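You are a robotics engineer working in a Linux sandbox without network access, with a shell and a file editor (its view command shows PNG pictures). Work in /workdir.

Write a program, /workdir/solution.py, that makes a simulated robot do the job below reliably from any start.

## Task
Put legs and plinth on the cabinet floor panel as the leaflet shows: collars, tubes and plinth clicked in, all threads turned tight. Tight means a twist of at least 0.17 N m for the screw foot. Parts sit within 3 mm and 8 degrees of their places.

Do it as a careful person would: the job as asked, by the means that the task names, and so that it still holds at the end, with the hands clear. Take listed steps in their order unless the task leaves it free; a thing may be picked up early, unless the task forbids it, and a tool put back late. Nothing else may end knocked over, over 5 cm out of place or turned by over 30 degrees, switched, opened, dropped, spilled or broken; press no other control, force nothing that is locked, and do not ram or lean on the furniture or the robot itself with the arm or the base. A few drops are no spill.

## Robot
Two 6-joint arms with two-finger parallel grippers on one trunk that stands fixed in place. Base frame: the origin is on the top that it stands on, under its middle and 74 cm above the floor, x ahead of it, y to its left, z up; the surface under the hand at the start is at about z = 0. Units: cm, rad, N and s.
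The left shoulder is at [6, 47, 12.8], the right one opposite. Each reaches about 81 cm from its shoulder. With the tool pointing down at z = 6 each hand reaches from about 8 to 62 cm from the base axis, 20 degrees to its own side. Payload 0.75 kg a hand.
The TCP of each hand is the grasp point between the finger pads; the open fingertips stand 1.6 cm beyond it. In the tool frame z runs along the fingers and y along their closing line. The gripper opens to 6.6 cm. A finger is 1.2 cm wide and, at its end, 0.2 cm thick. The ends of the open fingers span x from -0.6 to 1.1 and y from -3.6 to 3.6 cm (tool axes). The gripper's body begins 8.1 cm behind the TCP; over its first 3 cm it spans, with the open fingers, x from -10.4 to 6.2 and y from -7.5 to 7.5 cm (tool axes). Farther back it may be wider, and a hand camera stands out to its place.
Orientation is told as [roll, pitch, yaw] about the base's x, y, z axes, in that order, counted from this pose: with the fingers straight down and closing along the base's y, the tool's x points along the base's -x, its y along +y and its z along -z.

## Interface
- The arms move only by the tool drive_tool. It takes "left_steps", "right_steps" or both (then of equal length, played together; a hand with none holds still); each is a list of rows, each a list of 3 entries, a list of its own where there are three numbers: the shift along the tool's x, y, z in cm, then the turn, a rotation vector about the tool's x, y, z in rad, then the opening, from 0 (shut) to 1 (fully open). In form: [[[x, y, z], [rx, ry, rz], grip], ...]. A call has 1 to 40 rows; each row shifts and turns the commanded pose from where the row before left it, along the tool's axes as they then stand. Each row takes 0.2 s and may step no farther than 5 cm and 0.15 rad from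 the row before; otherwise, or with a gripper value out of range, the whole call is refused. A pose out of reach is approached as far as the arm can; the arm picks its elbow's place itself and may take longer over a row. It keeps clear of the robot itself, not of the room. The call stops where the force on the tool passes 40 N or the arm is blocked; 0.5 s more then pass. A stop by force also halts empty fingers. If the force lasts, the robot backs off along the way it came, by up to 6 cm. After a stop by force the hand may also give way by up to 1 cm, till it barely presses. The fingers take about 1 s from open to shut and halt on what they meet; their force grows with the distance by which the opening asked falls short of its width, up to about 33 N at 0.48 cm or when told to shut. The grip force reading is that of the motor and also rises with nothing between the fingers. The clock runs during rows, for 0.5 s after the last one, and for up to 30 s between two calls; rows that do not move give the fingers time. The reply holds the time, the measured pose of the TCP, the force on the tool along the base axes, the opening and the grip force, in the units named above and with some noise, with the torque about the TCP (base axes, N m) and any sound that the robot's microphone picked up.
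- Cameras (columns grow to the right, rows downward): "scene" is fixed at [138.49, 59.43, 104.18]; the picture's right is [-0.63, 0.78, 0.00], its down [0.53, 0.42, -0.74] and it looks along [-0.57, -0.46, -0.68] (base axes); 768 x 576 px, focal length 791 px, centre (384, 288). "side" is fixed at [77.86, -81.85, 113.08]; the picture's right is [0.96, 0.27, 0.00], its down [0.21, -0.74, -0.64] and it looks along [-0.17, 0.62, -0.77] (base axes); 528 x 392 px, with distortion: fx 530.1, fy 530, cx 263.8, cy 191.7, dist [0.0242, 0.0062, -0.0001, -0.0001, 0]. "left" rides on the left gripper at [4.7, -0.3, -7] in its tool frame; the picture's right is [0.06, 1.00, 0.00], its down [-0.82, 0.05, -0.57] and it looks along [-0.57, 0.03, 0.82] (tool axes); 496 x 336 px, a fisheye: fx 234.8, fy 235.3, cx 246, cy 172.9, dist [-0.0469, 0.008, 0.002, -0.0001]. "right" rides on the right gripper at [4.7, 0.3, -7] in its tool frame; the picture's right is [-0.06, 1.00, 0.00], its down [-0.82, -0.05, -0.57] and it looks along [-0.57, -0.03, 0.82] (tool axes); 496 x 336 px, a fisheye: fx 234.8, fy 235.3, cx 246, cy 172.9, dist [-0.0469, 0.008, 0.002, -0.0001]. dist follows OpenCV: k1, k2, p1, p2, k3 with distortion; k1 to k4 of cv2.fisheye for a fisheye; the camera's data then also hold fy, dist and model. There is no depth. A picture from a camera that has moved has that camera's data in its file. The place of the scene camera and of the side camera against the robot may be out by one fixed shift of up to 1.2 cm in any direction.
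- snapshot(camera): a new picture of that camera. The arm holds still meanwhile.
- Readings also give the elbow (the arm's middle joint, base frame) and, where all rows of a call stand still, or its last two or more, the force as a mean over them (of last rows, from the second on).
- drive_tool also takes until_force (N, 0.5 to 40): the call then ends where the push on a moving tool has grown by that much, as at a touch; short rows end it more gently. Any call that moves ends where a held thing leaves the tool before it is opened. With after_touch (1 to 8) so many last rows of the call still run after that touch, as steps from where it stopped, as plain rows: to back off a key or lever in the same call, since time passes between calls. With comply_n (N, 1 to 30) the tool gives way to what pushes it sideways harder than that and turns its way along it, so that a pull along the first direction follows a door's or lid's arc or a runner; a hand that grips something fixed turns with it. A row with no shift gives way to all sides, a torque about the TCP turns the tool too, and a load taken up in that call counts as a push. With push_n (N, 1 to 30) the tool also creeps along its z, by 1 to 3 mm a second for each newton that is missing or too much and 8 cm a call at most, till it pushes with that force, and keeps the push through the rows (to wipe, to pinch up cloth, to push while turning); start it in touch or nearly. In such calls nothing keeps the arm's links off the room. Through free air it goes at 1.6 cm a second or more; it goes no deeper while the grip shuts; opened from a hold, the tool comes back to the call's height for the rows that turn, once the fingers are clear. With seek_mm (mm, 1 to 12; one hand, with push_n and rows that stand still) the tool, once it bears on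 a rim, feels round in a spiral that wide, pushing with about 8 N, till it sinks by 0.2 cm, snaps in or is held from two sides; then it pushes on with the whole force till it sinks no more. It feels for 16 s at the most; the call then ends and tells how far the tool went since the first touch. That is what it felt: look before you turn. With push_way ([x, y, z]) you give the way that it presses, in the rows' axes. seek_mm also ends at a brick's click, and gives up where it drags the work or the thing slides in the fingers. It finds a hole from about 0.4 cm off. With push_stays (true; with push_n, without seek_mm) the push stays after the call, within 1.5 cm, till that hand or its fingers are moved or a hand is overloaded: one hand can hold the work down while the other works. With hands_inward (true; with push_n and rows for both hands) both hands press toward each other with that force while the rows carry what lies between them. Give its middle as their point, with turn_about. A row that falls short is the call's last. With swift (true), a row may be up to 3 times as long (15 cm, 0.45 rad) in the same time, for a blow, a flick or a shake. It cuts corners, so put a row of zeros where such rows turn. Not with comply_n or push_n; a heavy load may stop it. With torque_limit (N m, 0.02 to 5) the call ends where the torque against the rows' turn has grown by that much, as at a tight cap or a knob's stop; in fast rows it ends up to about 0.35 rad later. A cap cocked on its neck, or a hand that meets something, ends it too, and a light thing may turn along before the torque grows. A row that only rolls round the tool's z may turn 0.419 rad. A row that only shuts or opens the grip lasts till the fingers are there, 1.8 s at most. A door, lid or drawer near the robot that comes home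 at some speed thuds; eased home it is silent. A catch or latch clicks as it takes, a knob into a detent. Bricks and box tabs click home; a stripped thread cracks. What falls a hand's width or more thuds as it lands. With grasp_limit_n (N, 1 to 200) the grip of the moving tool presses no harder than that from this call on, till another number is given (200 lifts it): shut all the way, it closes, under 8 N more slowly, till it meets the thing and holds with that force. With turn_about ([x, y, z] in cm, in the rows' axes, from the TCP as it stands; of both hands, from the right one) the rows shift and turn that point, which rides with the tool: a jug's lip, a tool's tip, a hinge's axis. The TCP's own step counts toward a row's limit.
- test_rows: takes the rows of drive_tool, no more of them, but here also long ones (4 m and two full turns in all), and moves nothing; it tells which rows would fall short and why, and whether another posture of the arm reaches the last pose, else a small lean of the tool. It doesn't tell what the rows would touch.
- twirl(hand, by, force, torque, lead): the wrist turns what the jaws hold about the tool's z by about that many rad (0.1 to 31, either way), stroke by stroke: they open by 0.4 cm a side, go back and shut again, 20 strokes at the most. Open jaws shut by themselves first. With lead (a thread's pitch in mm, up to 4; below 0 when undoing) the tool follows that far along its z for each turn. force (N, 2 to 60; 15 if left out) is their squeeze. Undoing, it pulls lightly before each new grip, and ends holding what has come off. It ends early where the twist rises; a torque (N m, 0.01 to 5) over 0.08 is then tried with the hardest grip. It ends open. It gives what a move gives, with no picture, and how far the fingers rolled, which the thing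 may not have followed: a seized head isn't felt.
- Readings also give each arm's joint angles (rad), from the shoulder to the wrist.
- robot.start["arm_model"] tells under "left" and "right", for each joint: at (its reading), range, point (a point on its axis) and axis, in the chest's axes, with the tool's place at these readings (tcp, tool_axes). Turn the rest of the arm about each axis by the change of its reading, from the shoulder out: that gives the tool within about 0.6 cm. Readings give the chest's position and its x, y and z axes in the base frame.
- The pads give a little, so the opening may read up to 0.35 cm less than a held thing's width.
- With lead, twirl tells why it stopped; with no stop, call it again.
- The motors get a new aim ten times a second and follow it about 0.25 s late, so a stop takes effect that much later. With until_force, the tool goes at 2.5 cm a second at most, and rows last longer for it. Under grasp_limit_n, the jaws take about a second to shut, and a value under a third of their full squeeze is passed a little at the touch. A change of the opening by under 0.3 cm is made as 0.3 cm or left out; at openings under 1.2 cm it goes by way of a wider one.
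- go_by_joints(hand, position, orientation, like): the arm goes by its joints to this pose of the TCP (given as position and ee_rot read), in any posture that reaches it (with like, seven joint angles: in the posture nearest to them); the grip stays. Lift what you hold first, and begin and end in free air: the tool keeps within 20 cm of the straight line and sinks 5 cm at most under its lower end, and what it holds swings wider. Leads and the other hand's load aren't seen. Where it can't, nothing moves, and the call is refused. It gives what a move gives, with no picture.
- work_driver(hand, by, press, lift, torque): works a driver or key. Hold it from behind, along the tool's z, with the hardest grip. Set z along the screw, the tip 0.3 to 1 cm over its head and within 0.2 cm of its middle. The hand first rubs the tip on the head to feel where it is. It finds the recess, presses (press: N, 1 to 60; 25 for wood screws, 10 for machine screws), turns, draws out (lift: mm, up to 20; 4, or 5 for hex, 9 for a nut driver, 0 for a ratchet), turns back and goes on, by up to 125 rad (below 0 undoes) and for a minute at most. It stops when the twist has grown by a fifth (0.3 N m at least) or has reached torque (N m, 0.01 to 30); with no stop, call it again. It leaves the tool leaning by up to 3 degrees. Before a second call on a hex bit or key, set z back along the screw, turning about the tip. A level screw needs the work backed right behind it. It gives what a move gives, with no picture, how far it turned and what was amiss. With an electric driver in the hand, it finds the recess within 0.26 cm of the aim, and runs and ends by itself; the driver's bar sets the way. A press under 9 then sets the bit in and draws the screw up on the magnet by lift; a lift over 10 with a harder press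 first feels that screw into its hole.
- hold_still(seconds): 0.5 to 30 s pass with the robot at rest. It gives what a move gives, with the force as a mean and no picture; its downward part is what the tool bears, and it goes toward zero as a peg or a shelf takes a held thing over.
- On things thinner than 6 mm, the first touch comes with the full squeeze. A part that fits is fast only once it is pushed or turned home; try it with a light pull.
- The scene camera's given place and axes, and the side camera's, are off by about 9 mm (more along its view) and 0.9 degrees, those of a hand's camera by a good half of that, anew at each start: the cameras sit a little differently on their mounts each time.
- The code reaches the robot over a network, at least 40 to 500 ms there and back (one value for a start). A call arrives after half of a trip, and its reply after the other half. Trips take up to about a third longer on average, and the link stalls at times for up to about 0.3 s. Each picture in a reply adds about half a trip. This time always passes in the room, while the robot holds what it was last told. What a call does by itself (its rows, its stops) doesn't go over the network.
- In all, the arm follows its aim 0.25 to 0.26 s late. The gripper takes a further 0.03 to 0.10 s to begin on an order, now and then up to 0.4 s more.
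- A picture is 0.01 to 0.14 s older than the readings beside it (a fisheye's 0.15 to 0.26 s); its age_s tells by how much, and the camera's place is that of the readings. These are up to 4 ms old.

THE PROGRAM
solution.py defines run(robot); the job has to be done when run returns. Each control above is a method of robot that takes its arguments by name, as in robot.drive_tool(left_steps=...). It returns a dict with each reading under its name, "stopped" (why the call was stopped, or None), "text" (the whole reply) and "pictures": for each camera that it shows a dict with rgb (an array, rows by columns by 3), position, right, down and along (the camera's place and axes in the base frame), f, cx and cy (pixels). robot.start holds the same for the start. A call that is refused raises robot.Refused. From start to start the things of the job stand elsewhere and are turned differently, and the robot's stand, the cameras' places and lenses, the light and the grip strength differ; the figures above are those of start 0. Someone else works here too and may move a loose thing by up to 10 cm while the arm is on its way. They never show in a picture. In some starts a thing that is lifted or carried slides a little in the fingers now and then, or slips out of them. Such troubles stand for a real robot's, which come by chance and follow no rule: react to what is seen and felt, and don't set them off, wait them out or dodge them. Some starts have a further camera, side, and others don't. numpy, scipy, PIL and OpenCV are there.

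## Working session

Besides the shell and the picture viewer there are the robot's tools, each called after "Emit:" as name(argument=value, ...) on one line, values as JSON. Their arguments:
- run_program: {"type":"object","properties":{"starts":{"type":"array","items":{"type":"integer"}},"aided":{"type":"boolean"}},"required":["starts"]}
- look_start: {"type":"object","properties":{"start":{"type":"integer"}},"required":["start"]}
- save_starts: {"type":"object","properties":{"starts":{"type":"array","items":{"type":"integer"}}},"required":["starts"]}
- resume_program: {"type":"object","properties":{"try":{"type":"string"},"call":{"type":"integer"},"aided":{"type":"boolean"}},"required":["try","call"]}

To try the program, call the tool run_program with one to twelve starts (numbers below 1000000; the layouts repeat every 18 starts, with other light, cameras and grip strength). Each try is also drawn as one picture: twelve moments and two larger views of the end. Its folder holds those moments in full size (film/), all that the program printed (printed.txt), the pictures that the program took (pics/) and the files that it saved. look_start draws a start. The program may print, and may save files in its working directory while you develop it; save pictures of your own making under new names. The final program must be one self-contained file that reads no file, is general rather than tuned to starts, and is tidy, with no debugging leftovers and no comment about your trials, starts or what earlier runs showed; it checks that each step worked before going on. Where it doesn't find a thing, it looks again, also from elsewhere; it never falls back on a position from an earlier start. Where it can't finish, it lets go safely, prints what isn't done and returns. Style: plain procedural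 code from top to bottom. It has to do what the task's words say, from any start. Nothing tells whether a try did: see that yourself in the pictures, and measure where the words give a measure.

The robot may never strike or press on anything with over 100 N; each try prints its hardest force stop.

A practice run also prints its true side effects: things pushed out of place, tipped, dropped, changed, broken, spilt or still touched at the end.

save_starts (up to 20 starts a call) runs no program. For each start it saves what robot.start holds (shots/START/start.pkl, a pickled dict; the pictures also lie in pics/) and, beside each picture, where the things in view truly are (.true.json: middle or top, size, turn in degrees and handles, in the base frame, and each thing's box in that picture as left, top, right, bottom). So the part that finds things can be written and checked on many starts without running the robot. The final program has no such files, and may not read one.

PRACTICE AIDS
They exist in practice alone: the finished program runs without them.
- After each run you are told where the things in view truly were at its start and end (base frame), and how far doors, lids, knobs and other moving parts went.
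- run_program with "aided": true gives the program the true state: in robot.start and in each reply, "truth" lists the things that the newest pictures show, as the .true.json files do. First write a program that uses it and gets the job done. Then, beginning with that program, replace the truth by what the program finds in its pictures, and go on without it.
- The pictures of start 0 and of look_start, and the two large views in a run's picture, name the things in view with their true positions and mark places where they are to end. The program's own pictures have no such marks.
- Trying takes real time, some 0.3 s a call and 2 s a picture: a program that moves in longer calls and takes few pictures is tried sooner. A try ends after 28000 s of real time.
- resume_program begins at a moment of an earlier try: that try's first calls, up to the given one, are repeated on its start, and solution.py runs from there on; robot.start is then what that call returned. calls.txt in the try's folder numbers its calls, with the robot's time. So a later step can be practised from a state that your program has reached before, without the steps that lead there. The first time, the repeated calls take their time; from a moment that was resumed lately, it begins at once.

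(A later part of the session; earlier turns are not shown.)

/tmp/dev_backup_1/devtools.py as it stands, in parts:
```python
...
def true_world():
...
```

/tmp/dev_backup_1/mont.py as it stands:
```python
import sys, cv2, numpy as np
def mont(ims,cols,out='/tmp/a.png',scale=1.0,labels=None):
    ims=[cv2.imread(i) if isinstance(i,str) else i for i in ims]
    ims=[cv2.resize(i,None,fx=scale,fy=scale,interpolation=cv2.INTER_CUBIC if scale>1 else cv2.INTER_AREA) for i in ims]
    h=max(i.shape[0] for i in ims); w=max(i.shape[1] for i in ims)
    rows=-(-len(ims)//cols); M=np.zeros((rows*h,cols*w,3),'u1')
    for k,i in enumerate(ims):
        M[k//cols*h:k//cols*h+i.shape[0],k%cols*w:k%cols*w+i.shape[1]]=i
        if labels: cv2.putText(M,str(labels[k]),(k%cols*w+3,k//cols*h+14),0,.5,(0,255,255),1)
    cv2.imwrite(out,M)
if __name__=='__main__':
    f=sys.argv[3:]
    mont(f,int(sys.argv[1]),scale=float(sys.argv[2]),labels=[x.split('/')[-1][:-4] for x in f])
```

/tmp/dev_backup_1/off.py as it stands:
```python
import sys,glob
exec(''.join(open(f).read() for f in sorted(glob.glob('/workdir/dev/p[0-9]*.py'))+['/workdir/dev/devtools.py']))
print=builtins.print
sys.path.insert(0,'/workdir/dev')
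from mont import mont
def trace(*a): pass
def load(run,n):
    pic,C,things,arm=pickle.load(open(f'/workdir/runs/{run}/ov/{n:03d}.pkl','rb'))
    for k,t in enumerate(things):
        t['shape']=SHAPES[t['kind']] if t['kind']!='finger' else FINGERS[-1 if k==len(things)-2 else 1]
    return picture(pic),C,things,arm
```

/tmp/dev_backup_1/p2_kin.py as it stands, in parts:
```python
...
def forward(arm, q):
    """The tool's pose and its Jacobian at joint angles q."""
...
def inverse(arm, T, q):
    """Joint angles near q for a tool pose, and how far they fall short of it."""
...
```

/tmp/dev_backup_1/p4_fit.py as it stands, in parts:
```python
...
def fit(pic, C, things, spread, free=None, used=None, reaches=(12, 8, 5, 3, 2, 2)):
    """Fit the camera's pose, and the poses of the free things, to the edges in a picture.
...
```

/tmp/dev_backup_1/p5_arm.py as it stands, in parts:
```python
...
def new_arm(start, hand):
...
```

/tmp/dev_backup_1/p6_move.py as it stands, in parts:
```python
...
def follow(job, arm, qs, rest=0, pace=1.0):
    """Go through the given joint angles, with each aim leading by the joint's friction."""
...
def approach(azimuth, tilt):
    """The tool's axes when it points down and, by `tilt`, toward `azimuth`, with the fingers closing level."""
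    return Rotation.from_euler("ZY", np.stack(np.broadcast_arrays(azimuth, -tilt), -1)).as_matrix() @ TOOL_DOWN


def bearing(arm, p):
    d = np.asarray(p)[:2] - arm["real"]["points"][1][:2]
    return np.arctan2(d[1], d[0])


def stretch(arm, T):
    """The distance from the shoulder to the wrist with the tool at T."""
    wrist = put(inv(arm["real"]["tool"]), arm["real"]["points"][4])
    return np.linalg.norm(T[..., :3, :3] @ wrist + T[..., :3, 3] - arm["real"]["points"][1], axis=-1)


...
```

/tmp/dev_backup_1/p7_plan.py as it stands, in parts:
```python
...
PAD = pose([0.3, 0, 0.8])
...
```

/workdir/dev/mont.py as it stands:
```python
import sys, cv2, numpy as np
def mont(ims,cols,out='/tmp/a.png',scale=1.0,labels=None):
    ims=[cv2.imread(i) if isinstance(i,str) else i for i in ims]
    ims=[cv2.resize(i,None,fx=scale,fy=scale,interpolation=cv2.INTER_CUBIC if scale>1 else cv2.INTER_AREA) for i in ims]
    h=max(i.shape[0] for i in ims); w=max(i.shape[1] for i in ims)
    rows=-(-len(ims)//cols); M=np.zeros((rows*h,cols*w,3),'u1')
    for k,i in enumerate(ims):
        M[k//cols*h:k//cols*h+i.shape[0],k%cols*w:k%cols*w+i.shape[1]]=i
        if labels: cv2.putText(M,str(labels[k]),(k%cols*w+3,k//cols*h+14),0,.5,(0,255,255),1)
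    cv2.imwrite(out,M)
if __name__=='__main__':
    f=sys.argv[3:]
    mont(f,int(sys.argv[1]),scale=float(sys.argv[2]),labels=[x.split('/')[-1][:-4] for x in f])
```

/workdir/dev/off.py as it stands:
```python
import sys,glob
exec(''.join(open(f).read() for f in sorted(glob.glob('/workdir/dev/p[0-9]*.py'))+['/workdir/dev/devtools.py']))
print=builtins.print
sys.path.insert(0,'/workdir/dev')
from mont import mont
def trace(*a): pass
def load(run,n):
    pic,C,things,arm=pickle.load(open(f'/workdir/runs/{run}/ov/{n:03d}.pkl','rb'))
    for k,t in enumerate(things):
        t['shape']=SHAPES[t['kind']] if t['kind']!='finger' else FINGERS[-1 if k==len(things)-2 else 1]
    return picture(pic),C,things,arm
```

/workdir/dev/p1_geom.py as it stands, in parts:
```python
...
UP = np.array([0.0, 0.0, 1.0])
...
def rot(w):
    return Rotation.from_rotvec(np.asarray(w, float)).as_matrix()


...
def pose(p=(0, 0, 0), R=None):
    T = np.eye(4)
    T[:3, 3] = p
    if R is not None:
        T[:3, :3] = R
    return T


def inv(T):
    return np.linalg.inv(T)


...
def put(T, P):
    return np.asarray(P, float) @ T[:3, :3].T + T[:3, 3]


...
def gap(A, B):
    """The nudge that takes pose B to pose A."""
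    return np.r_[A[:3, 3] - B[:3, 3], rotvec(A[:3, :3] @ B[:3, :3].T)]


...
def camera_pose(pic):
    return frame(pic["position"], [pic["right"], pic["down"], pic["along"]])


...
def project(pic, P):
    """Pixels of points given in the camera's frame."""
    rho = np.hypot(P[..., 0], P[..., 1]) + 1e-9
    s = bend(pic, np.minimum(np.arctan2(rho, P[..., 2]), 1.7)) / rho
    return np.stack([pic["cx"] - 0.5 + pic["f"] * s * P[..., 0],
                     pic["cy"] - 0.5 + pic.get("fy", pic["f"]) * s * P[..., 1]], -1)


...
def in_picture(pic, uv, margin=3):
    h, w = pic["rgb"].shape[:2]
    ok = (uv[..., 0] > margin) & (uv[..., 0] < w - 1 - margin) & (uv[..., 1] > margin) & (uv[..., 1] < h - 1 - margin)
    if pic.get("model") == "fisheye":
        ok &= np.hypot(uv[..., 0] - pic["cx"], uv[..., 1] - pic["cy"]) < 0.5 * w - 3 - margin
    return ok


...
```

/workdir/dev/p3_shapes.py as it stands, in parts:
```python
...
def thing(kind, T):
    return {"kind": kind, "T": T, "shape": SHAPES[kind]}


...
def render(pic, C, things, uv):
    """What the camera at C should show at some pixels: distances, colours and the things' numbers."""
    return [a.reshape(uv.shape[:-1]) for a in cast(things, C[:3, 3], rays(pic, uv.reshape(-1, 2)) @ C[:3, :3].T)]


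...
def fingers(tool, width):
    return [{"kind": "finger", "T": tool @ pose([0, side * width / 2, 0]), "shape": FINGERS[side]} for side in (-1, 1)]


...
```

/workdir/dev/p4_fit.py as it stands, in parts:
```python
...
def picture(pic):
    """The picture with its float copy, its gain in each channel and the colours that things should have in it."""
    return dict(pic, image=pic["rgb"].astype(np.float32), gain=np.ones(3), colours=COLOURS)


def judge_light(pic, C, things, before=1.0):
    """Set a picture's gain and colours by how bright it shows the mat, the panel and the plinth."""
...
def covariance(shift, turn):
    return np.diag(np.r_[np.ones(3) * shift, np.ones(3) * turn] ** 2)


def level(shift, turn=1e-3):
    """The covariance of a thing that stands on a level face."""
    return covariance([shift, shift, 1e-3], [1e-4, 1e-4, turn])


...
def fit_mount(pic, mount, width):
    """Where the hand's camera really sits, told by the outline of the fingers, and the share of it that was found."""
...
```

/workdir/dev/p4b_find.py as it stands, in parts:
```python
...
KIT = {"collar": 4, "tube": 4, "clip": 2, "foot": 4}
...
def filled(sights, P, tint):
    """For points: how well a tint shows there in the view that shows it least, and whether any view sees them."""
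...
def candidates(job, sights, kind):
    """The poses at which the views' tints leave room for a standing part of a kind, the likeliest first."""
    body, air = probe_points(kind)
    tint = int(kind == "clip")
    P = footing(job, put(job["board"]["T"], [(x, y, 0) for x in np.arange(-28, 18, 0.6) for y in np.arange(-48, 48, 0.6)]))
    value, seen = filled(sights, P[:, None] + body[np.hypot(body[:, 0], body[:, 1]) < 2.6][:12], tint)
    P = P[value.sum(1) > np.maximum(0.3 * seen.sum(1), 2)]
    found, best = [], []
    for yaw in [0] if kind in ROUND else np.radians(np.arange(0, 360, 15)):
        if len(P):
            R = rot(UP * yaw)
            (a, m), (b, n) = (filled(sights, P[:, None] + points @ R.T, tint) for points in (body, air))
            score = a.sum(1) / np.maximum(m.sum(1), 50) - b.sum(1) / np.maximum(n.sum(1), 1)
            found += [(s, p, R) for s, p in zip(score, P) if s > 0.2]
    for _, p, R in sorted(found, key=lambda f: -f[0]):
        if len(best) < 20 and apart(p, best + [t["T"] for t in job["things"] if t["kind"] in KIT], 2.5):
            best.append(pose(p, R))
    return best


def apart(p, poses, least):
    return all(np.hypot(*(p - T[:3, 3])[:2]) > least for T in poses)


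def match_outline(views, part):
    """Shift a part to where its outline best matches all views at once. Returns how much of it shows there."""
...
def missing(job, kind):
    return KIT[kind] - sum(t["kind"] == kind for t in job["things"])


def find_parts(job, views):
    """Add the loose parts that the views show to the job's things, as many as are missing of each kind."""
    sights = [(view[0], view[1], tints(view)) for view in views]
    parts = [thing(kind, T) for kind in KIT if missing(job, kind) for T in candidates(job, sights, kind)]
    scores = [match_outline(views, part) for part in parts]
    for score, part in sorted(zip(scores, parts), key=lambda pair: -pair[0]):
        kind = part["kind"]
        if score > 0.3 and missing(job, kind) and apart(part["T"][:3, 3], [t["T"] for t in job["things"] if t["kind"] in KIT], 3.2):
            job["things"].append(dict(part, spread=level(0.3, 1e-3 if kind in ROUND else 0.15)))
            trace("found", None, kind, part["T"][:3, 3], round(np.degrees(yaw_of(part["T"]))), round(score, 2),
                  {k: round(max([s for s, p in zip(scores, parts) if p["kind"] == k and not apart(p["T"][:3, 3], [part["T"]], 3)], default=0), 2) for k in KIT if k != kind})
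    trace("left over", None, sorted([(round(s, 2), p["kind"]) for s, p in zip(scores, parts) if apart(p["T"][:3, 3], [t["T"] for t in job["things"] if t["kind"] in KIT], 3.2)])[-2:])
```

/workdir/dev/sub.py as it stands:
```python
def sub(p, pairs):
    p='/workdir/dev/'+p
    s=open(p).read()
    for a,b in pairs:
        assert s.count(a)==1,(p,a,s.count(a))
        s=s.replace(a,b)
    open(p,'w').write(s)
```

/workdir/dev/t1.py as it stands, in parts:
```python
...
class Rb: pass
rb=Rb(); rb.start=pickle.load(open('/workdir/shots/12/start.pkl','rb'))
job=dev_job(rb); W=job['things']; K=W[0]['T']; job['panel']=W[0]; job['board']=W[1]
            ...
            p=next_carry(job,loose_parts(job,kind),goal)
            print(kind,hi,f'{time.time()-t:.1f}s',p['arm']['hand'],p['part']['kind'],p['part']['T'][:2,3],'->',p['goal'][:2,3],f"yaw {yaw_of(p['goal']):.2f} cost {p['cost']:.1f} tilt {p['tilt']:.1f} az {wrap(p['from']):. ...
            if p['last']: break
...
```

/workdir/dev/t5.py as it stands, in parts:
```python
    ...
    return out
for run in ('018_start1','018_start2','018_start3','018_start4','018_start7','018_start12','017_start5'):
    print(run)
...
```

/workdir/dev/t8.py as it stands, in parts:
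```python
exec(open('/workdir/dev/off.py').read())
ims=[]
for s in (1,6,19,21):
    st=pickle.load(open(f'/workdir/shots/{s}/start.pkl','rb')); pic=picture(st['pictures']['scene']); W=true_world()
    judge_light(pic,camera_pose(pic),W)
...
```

```bash
cd /workdir/dev; python3 - <<'E'
from sub import sub
s=open('p4b_find.py').read()
a=s.index('    found, best = [], []'); b=s.index('def apart(')
s=s[:a]+'''    if not len(P):
        return []
    (a, m), (b, n) = (filled(sights, P[:, None] + points, tint) for points in (body, air))
    score = a.sum(1) / np.maximum(m.sum(1), 50) - b.sum(1) / np.maximum(n.sum(1), 1)
    best = []
    for p in P[np.argsort(-score)][:np.sum(score > 0.15)]:
        if len(best) < 20 and apart(p, best + known_parts(job), 2.5):
            best.append(thing(kind, pose(p)))
    return best


def known_parts(job):
    return [t for t in job["things"] if t["kind"] in KIT]


'''+s[b:]
a=s.index('    parts = [thing(kind, T) for kind in KIT')
s=s[:a]+'''    parts = [part for kind in KIT if missing(job, kind) for part in candidates(job, sights, kind)]
    for part in sorted(parts, key=lambda part: -match_outline(views, part)):
        kind = part["kind"]
        if missing(job, kind) and apart(part["T"][:3, 3], known_parts(job), 3.2):
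            turned = [thing(kind, pose(part["T"][:3, 3], rot(UP * yaw))) for yaw in np.radians(np.arange(0, 360, 15 if kind == "clip" else 360))]
            scores = [match_outline(views, t) for t in turned]
            trace("found", None, kind, turned[np.argmax(scores)]["T"][:3, 3], 15 * np.argmax(scores), round(max(scores), 2))
            if max(scores) > 0.55:
                part = dict(turned[np.argmax(scores)], spread=level(0.3, 0.15 if kind == "clip" else 1e-3))
                for things in [job["things"]] + [view[2] for view in views]:
                    things.append(part)
'''
s=s.replace('''def apart(p, poses, least):
    return all(np.hypot(*(p - T[:3, 3])[:2]) > least for T in poses)''','''def apart(p, things, least):
    return all(np.hypot(*(p - t["T"][:3, 3])[:2]) > least for t in things)''')
open('p4b_find.py','w').write(s)
E
cd ..; cat > dev/t9.py <<'E'
exec(open('/workdir/dev/off.py').read())
import time
OUT=[]
def trace(w,a,*r):
    if w=='found': OUT.append(r)
for run in ('018_start1','018_start2','018_start3','018_start7','017_start5'):
    W=true_world(); known=[W[0],W[1],W[-1]]
    st=pickle.load(open(f'/workdir/shots/{run.split("start")[1]}/start.pkl','rb')); pic=picture(st['pictures']['scene'])
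    judge_light(pic,camera_pose(pic),known)
    C=fit(pic,camera_pose(pic),known,covariance(1.2,.02),reaches=(24,16,12,8,5,3,2,2))[0]
    views=[(pic,C,known)]
    for n in (1,2,3,4):
        pic,C,things,arm=load(run,n); judge_light(pic,C,things); views.append((pic,C,known+things[-2:]))
    KIT.update(collar=6,tube=6,foot=6,clip=3)
    for name,vs in (('all',views),):
        job={'things':list(known),'panel':W[0],'board':W[1]}; OUT.clear(); t=time.time()
        find_parts(job,[(a,b,list(c)) for a,b,c in vs]); line=''
        for kind,p,yaw,score in OUT:
            e=min(np.linalg.norm(t['T'][:3,3]-p) for t in W if t['kind']==kind)
            line+=f" {kind[:2]}{score:.2f}"+(f"(y{yaw})" if kind=='clip' else '')+(f"X" if e>.6 else '')
        print(run,name,f'{time.time()-t:.1f}s',len(job['things'])-3,line)
# coverage
st=pickle.load(open('/workdir/shots/12/start.pkl','rb')); K=W[0]['T']
def cover(poses):
    P=put(K,[(x,y,-.5) for x in np.arange(-20,14,3.) for y in np.arange(-42,43,2.)]); n=np.zeros(len(P),int)
    for hand,s in (('left',1),('right',-1)):
        arm=new_arm(st,hand); pic=picture(st['pictures'][hand]); mount=fit_mount(pic,arm['mount'],6.6)[0]
        for p,tilt,az in poses:
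            p=put(K,np.array(p)*[1,s,1]); T=pose(p,approach(bearing(arm,p)+az*s,tilt)); C=T@mount
            uv=project(pic,put(inv(C),P)); ok=in_picture(pic,uv,10)
            for d in ((0,0),(10,0),(-10,0),(0,10)): ok&=render(pic,C,fingers(T,6.6),uv+d)[2]<0
            n+=ok; print(hand,p,round(float(stretch(arm,T)),1),round(inverse(arm['real'],T,arm['q'])[1],2),end='; ')
    print(); print('\n'.join(''.join(map(str,r)) for r in n.reshape(-1,43)))
cover([((-7,11,16),.45,0),((-7,33,17),.4,0)])
cover([((-5,12,17),.5,0),((-6,31,19),.55,0)])
cover([((-12,21,18),.6,0),((-1,24,16),.35,0)])
E
python3 dev/t9.py
```

```text
018_start1 all 25.8s 13  tu0.85 co0.85 cl0.82(y0) tu0.80 co0.84 fo0.78 fo0.78 fo0.74 co0.73 fo0.75 tu0.77 co0.76 tu0.87 cl0.48(y0) co0.25X cl0.32(y15)X fo0.17X co0.21X tu0.18X co0.19X cl0.18(y30)X cl0.27(y0)X fo0.22X tu0.07X cl0.25(y120)X tu0.13X cl0.13(y30)X cl0.13(y270)X cl0.16(y60)X cl0.15(y75)X cl0.21(y15)X cl0.14(y75)X cl0.21(y225)X cl0.09(y15)X cl0.15(y90)X cl0.17(y45)X cl0.16(y255)X cl0.17(y270)X cl0.13(y180)X cl0.04(y165)X
018_start2 all 29.4s 14  cl0.88(y0) tu0.86 co0.86 tu0.82 fo0.79 co0.85 co0.77 fo0.80 tu0.81 fo0.74 co0.77 tu0.89 fo0.74 cl0.70(y0) co0.20X tu0.29X cl0.33(y15)X fo0.22X tu0.43X fo0.12X co0.22X fo0.18X tu0.13X co0.28X fo0.17X cl0.20(y90)X co0.22X fo0.17X cl0.30(y315)X cl0.21(y75)X cl0.18(y120)X cl0.13(y210)X cl0.16(y150)X cl0.11(y60)X cl0.11(y120)X cl0.14(y315)X cl0.14(y210)X cl0.12(y255)X cl0.12(y210)X cl0.09(y60)X tu0.19X cl0.24(y195)X cl0.17(y285)X cl0.10(y210)X cl0.07(y225)X
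018_start3 all 14.2s 14  cl0.91(y0) cl0.88(y0) tu0.85 co0.85 fo0.84 fo0.84 fo0.83 fo0.84 tu0.80 co0.83 tu0.75 co0.72 tu0.82 co0.80 fo0.19X co0.21X tu0.43X cl0.18(y345)X tu0.17X co0.18X co0.25X cl0.33(y15)X tu0.18X fo0.22X cl0.17(y60)X cl0.29(y15)X cl0.32(y0)X co0.13X cl0.26(y135)X cl0.29(y315)X cl0.16(y225)X
018_start7 all 25.4s 14  cl0.90(y0) tu0.86 co0.85 tu0.82 fo0.82 co0.79 fo0.79 fo0.79 co0.81 co0.76 fo0.76 tu0.89 tu0.84 cl0.69(y0) co0.30X fo0.24X cl0.32(y0)X co0.35X fo0.24X tu0.15X tu0.12X co0.24X cl0.29(y0)X cl0.25(y0)X co0.17X fo0.13X fo0.11X co0.29X tu0.21X fo0.12X cl0.32(y135)X cl0.29(y225)X cl0.27(y225)X cl0.13(y345)X cl0.14(y75)X cl0.11(y345)X cl0.12(y90)X cl0.25(y15)X cl0.10(y300)X cl0.14(y150)X cl0.12(y225)X cl0.16(y285)X cl0.07(y150)X cl0.15(y15)X cl0.04(y315)X
017_start5 all 27.6s 14  cl0.86(y0) co0.86 tu0.84 tu0.82 co0.87 fo0.81 co0.78 tu0.75 fo0.76 fo0.75 co0.86 tu0.84 fo0.73 cl0.64(y0) tu0.23X co0.30X co0.26X cl0.31(y75)X cl0.34(y0)X fo0.16X fo0.27X fo0.21X cl0.30(y15)X co0.25X co0.21X tu0.21X cl0.25(y225)X cl0.15(y270)X cl0.11(y165)X tu0.14X cl0.24(y15)X cl0.23(y315)X cl0.14(y210)X cl0.11(y210)X cl0.17(y315)X cl0.11(y330)X cl0.21(y330)X cl0.15(y60)X cl0.11(y165)X cl0.16(y240)X cl0.06(y165)X cl0.02(y240)X
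left [52.2 16.5 18.7] 52.4 0.0; left [52.2 38.5 19.7] 46.6 0.0; right [52.2 -5.5 18.7] 58.5 0.0; right [ 52.2 -27.5  19.7] 49.4 0.0; 
1111111111111111100000111111111111111111110
1111111111111111111111111111111111111111100
1111111111122222222233222111111111111110000
1111111112222222222333332333333311100000000
1111112222222222233334444433333322222000000
1122222222222223344444444444322222111111111
1111111122223344444444444333332222211111111
1111111112333333334444443322222222221111111
1111111233333222223333333333222222222111111
1111222333333222233333333333333122222211111
1111112333333323333333333222222233222221111
1000112222222333232222222222222233333222110
left [54.2 17.5 19.7] 52.9 0.0; left [53.2 36.5 21.7] 45.9 0.0; right [54.2 -6.5 19.7] 58.7 0.0; right [ 53.2 -25.5  21.7] 48.9 0.0; 
0000000000000000000000000001111111111111111
0000000111111100000000111111111111111111111
1111111111111111111111111111111111111111111
1111111111111122222233222222222211111111111
1111111111112222222333443333322222222222110
1111111112222222244444444433333332211111111
1111112222222334444444444444443222222222222
2222222223334444444444444433333333332222222
1111122244444444444444444433333333333222211
1222222333333333334444444443333333333321111
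2222223333333333333333333333332222222221111
2222223333333333433333333333333322222222111
left [47.2 26.5 20.7] 42.4 0.0; left [58.2 29.5 18.7] 54.1 0.0; right [ 47.2 -15.5  20.7] 47.4 0.0; right [ 58.2 -18.5  18.7] 58.1 0.0; 
0000000000000000112222211111111111111111111
1111111111111111122222222111111111111111111
1111111111111111222222222221111111111111111
1111111111111122333333333333322222111111111
1111111111112233334444444444333322222100000
1111111112223444444444444444443322211111000
1111222234444444444444444433333322211111110
1113444444444444444444443333222222222222222
2234444444444444444433332222222222222222222
2332222223333333322233333322222222222222222
2222222222222333311112222223222222222222222
2222222222222222222122222223333222222222222
```

```bash
cd /workdir; cat > dev/t10.py <<'E'
exec(open('/workdir/dev/off.py').read())
F=pickle.load(open('/workdir/runs/020_start12/follow.pkl','rb'))
arms={'right':load('020_start12',36)[3],'left':load('020_start12',15)[3]}
k=0
for i,f in enumerate(F):
    if f['held'] or len(f['qs'])<6: continue
    arm=arms[f['hand']]; qs=np.array(f['qs'])
    A=forward(arm['real'],qs[-1])[0]@PAD; B=forward(arm['real'],f['q'])[0]@PAD; S=forward(arm['real'],qs[0])[0]@PAD
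    if np.linalg.norm(A[:3,3]-S[:3,3])>.1: continue
    b=bearing(arm,A[:3,3]); e=(B[:3,3]-A[:3,3])@rot(UP*b)
    k+=1
    if k<52 or k%6<2: print(i,f['hand'][0],'cw ' if gap(A,S)[5]<0 else 'ccw',A[:2,3].round(1),'err r,t,z',e.round(2),'dq*1000',((f['q']-qs[-1])*1000).round(),'way',f['way'][1:3],'last step',((qs[-1]-qs[-2])[1:3]*1000).round(), 'span',((qs.max(0)-qs.min(0))[1:3]*1000).round())
E
python3 dev/t10.py
```

```text
44 r cw  [64.9 -8.2] err r,t,z [-0.08  0.07  0.39] dq*1000 [  2.  -1. -12.   3.  15.   3.] way [ 1. -1.] last step [  60. -113.] span [112. 210.]
45 r ccw [64.9 -8.2] err r,t,z [-0.02  0.16  0.31] dq*1000 [  4.  -1. -11. -10.  10.   5.] way [ 1. -1.] last step [  61. -116.] span [116. 217.]
46 r cw  [64.7 -8.3] err r,t,z [-0.05  0.05  0.1 ] dq*1000 [  2.   8. -21.   2.  21.  -1.] way [ 1. -1.] last step [  59. -111.] span [111. 208.]
47 r ccw [64.7 -8.3] err r,t,z [-0.06  0.19  0.39] dq*1000 [ 3. -4. -6. -7.  8.  1.] way [ 1. -1.] last step [  58. -109.] span [109. 203.]
48 r cw  [64.5 -8.3] err r,t,z [-0.01  0.    0.24] dq*1000 [ -1.   3. -15.   8.  14. -11.] way [ 1. -1.] last step [  58. -109.] span [111. 207.]
49 r ccw [64.6 -8.4] err r,t,z [-0.07  0.22  0.29] dq*1000 [  5.  -8.   4. -10.  -0.   3.] way [ 1. -1.] last step [  55. -103.] span [103. 192.]
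50 r cw  [64.4 -8.4] err r,t,z [-0.06  0.03  0.38] dq*1000 [ 3. -4. -4. -6.  8.  4.] way [ 1. -1.] last step [  57. -107.] span [111. 207.]
51 r ccw [64.4 -8.5] err r,t,z [-0.13  0.11  0.29] dq*1000 [  4.  -7.   1. -15.   5.  13.] way [ 1. -1.] last step [ 52. -97.] span [ 98. 181.]
52 r cw  [64.2 -8.5] err r,t,z [-0.04  0.05  0.29] dq*1000 [ 0. -3. -4.  4.  6. -4.] way [ 1. -1.] last step [  56. -105.] span [111. 206.]
53 r ccw [64.3 -8.5] err r,t,z [-0.1   0.15  0.29] dq*1000 [  4.  -3.  -8. -14.  12.   9.] way [ 1. -1.] last step [ 50. -93.] span [ 93. 173.]
54 r cw  [64.2 -8.5] err r,t,z [-0.06  0.04  0.35] dq*1000 [ 3. -6.  3. -8.  3. 10.] way [ 1. -1.] last step [  56. -105.] span [111. 207.]
55 r ccw [64.2 -8.6] err r,t,z [-0.09  0.22  0.32] dq*1000 [  5.  -5.  -4. -12.   9.   7.] way [ 1. -1.] last step [ 49. -91.] span [ 91. 169.]
56 r cw  [64.1 -8.6] err r,t,z [-0.05 -0.05  0.09] dq*1000 [ -0.   3. -12.   4.  14.  -2.] way [ 1. -1.] last step [  55. -103.] span [110. 205.]
57 r ccw [64.1 -8.6] err r,t,z [-0.06  0.27  0.32] dq*1000 [  6.  -7.   1. -11.   1.   5.] way [ 1. -1.] last step [ 48. -88.] span [ 89. 164.]
58 r cw  [63.8 -8.7] err r,t,z [-0.05 -0.11  0.46] dq*1000 [ -0.  -1. -13.   1.  15.  -2.] way [ 1. -1.] last step [  54. -102.] span [112. 207.]
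59 r ccw [63.8 -8.8] err r,t,z [-0.07  0.2   0.37] dq*1000 [  6.  -5.  -6. -21.   8.  18.] way [ 1. -1.] last step [ 44. -81.] span [ 82. 150.]
60 r cw  [63.5 -8.8] err r,t,z [-0.03 -0.14  0.39] dq*1000 [ 1. -2. -7. -8. 10. 10.] way [ 1. -1.] last step [  54. -100.] span [113. 208.]
61 r ccw [63.5 -8.9] err r,t,z [-0.11  0.24  0.28] dq*1000 [  6.  -7.   1. -14.   4.  11.] way [ 1. -1.] last step [ 41. -75.] span [ 75. 136.]
62 r cw  [63.1 -9. ] err r,t,z [-0.11 -0.03  0.21] dq*1000 [  2.  -8.  11. -11.  -3.  11.] way [ 1. -1.] last step [ 53. -98.] span [114. 210.]
63 r ccw [63.1 -9.1] err r,t,z [-0.18  0.32  0.25] dq*1000 [  8.  -9.   3. -19.   5.  16.] way [ 1. -1.] last step [ 37. -68.] span [ 67. 122.]
64 r cw  [62.8 -9.1] err r,t,z [-0.16 -0.06  0.26] dq*1000 [ -1. -13.  15.   0.  -6.  -2.] way [ 1. -1.] last step [ 52. -97.] span [115. 211.]
65 r ccw [62.9 -9.2] err r,t,z [-0.14  0.35  0.3 ] dq*1000 [  7.  -7.  -2. -17.   8.  15.] way [ 1. -1.] last step [ 36. -65.] span [ 64. 115.]
70 r cw  [61.2 -9.8] err r,t,z [-0.31 -0.32  0.27] dq*1000 [ -3. -14.  17.  -4.   1.   4.] way [ 1. -1.] last step [ 51. -92.] span [121. 218.]
71 r ccw [61.3 -9.9] err r,t,z [-0.17  0.38  0.28] dq*1000 [  8.  -9.   3. -16.   4.  14.] way [ 1. -1.] last step [ 27. -47.] span [ 70. 125.]
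72 r cw  [ 60.  -10.3] err r,t,z [ 0.01 -0.82  0.32] dq*1000 [-10.  -2.  -2. -13.   5.   8.] way [ 1. -1.] last step [ 51. -91.] span [129. 228.]
73 r ccw [ 60.1 -10.4] err r,t,z [-0.27  0.34  0.39] dq*1000 [  7. -13.   6. -16.   7.  11.] way [ 1. -1.] last step [ 22. -38.] span [ 78. 137.]
78 r cw  [ 59.5 -11.1] err r,t,z [-0.16  0.2   0.36] dq*1000 [  4. -11.   9.  -4.  -0.   5.] way [ 1. -1.] last step [ 51. -91.] span [138. 243.]
79 r ccw [ 59.6 -11.2] err r,t,z [-0.27  0.39  0.3 ] dq*1000 [  8. -12.   7. -16.   6.  13.] way [ 1. -1.] last step [ 18. -31.] span [ 87. 152.]
80 r cw  [ 59.5 -11.1] err r,t,z [-0.13  0.19  0.4 ] dq*1000 [  7.  -9.   8. -15.   3.  18.] way [ 1. -1.] last step [ 51. -91.] span [138. 242.]
81 r ccw [ 59.5 -11.2] err r,t,z [-0.11  0.51  0.35] dq*1000 [ 12. -11.   9. -19.  -8.  15.] way [ 1. -1.] last step [ 18. -31.] span [ 87. 151.]
82 r cw  [ 59.5 -11.2] err r,t,z [-0.02  0.1   0.26] dq*1000 [ 3. -6.  5. -9. -3.  6.] way [ 1. -1.] last step [ 51. -91.] span [138. 242.]
83 r ccw [ 59.6 -11.2] err r,t,z [-0.22  0.4   0.23] dq*1000 [  9. -12.  13. -11.  -7.   5.] way [ 1. -1.] last step [ 18. -31.] span [ 87. 151.]
84 r cw  [ 59.5 -11.1] err r,t,z [-0.15  0.17  0.26] dq*1000 [  4. -10.  11.  -8.  -2.   3.] way [ 1. -1.] last step [ 51. -91.] span [138. 243.]
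85 r ccw [ 59.5 -11.2] err r,t,z [-0.2   0.48  0.25] dq*1000 [ 10. -11.   9. -19.  -2.  16.] way [ 1. -1.] last step [ 18. -31.] span [ 87. 151.]
86 r cw  [ 59.5 -11.1] err r,t,z [-0.28  0.3   0.21] dq*1000 [ 8. -9. 10. -8.  8.  4.] way [ 1. -1.] last step [ 51. -91.] span [138. 243.]
87 r ccw [ 59.5 -11.2] err r,t,z [-0.12  0.52  0.3 ] dq*1000 [ 12. -12.  13. -13. -13.   9.] way [ 1. -1.] last step [ 18. -31.] span [ 87. 152.]
88 r cw  [ 59.5 -11.1] err r,t,z [-0.25  0.24  0.26] dq*1000 [  8. -12.  17. -19.  -1.   1.] way [ 1. -1.] last step [ 51. -91.] span [138. 244.]
89 r ccw [ 59.5 -11.2] err r,t,z [-0.28  0.52  0.21] dq*1000 [ 11. -15.  19. -13. -12.  10.] way [ 1. -1.] last step [ 18. -31.] span [ 87. 152.]
133 l ccw [64.5 15.1] err r,t,z [0.06 0.22 0.24] dq*1000 [ -5.   1. -12.   9.   6. -12.] way [ 1. -1.] last step [  74. -136.] span [208. 375.]
134 l cw  [64.4 15.1] err r,t,z [-0.04  0.03  0.23] dq*1000 [ -1.   6. -20.  -5.  20.   2.] way [ 1. -1.] last step [  70. -129.] span [193. 349.]
136 l cw  [64.4 15.1] err r,t,z [-0.03 -0.03  0.14] dq*1000 [  1.   2. -10.  -7.  10.   4.] way [ 1. -1.] last step [  70. -128.] span [193. 349.]
137 l ccw [64.4 15. ] err r,t,z [0.   0.17 0.22] dq*1000 [-5. -2. -7. 14.  4. -7.] way [ 1. -1.] last step [  74. -137.] span [211. 380.]
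138 l cw  [64.4 15.2] err r,t,z [-0.04 -0.06  0.16] dq*1000 [  1.   3. -14.  -9.  14.   7.] way [ 1. -1.] last step [  69. -127.] span [191. 346.]
139 l ccw [64.4 15.1] err r,t,z [0.09 0.15 0.11] dq*1000 [ -5.   4. -13.  11.   5. -12.] way [ 1. -1.] last step [  74. -136.] span [209. 377.]
140 l cw  [64.3 15.3] err r,t,z [ 0.01 -0.06  0.1 ] dq*1000 [  1.   7. -20. -10.  17.   7.] way [ 1. -1.] last step [  68. -124.] span [187. 338.]
141 l ccw [64.3 15.2] err r,t,z [0.08 0.26 0.1 ] dq*1000 [-6. -1. -1.  6. -4. -2.] way [ 1. -1.] last step [  73. -135.] span [210. 378.]
142 l cw  [64.3 15.4] err r,t,z [-0.03 -0.04  0.19] dq*1000 [ -0.   2. -10.  -2.  11.  -4.] way [ 1. -1.] last step [  67. -123.] span [187. 336.]
143 l ccw [64.2 15.3] err r,t,z [0.04 0.23 0.09] dq*1000 [-5. -2.  1.  3. -3.  2.] way [ 1. -1.] last step [  72. -132.] span [207. 372.]
144 l cw  [64.2 15.5] err r,t,z [-0.1  -0.1   0.14] dq*1000 [ 0. -2. -1.  1.  7. -5.] way [ 1. -1.] last step [  66. -121.] span [184. 331.]
145 l ccw [64.2 15.4] err r,t,z [-0.07  0.36  0.1 ] dq*1000 [-7. -9. 13.  4. -9.  3.] way [ 1. -1.] last step [  71. -131.] span [206. 370.]
146 l cw  [64.  15.6] err r,t,z [-0.14  0.07  0.05] dq*1000 [-2. -1. -2. -2.  9. -1.] way [ 1. -1.] last step [  64. -117.] span [178. 320.]
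149 l ccw [64.  15.6] err r,t,z [-0.06  0.32  0.1 ] dq*1000 [-7. -8.  9.  7. -6.  1.] way [ 1. -1.] last step [  70. -128.] span [205. 367.]
170 l cw  [63.6 16.1] err r,t,z [0.01 0.01 0.13] dq*1000 [-0. -3.  3.  2. -5. -3.] way [-1.  1.] last step [-3.  5.] span [202. 360.]
186 l ccw [54.4 17.5] err r,t,z [-0.    0.02 -0.01] dq*1000 [ -1.  -7.  13.   2. -13.   0.] way [ 1. -1.] last step [ 39. -69.] span [167. 282.]
187 l cw  [54.4 17.5] err r,t,z [-0.26  0.09 -0.04] dq*1000 [ -1. -11.  19.  -3.  -7.  -7.] way [ 1. -1.] last step [ 41. -72.] span [180. 307.]
```

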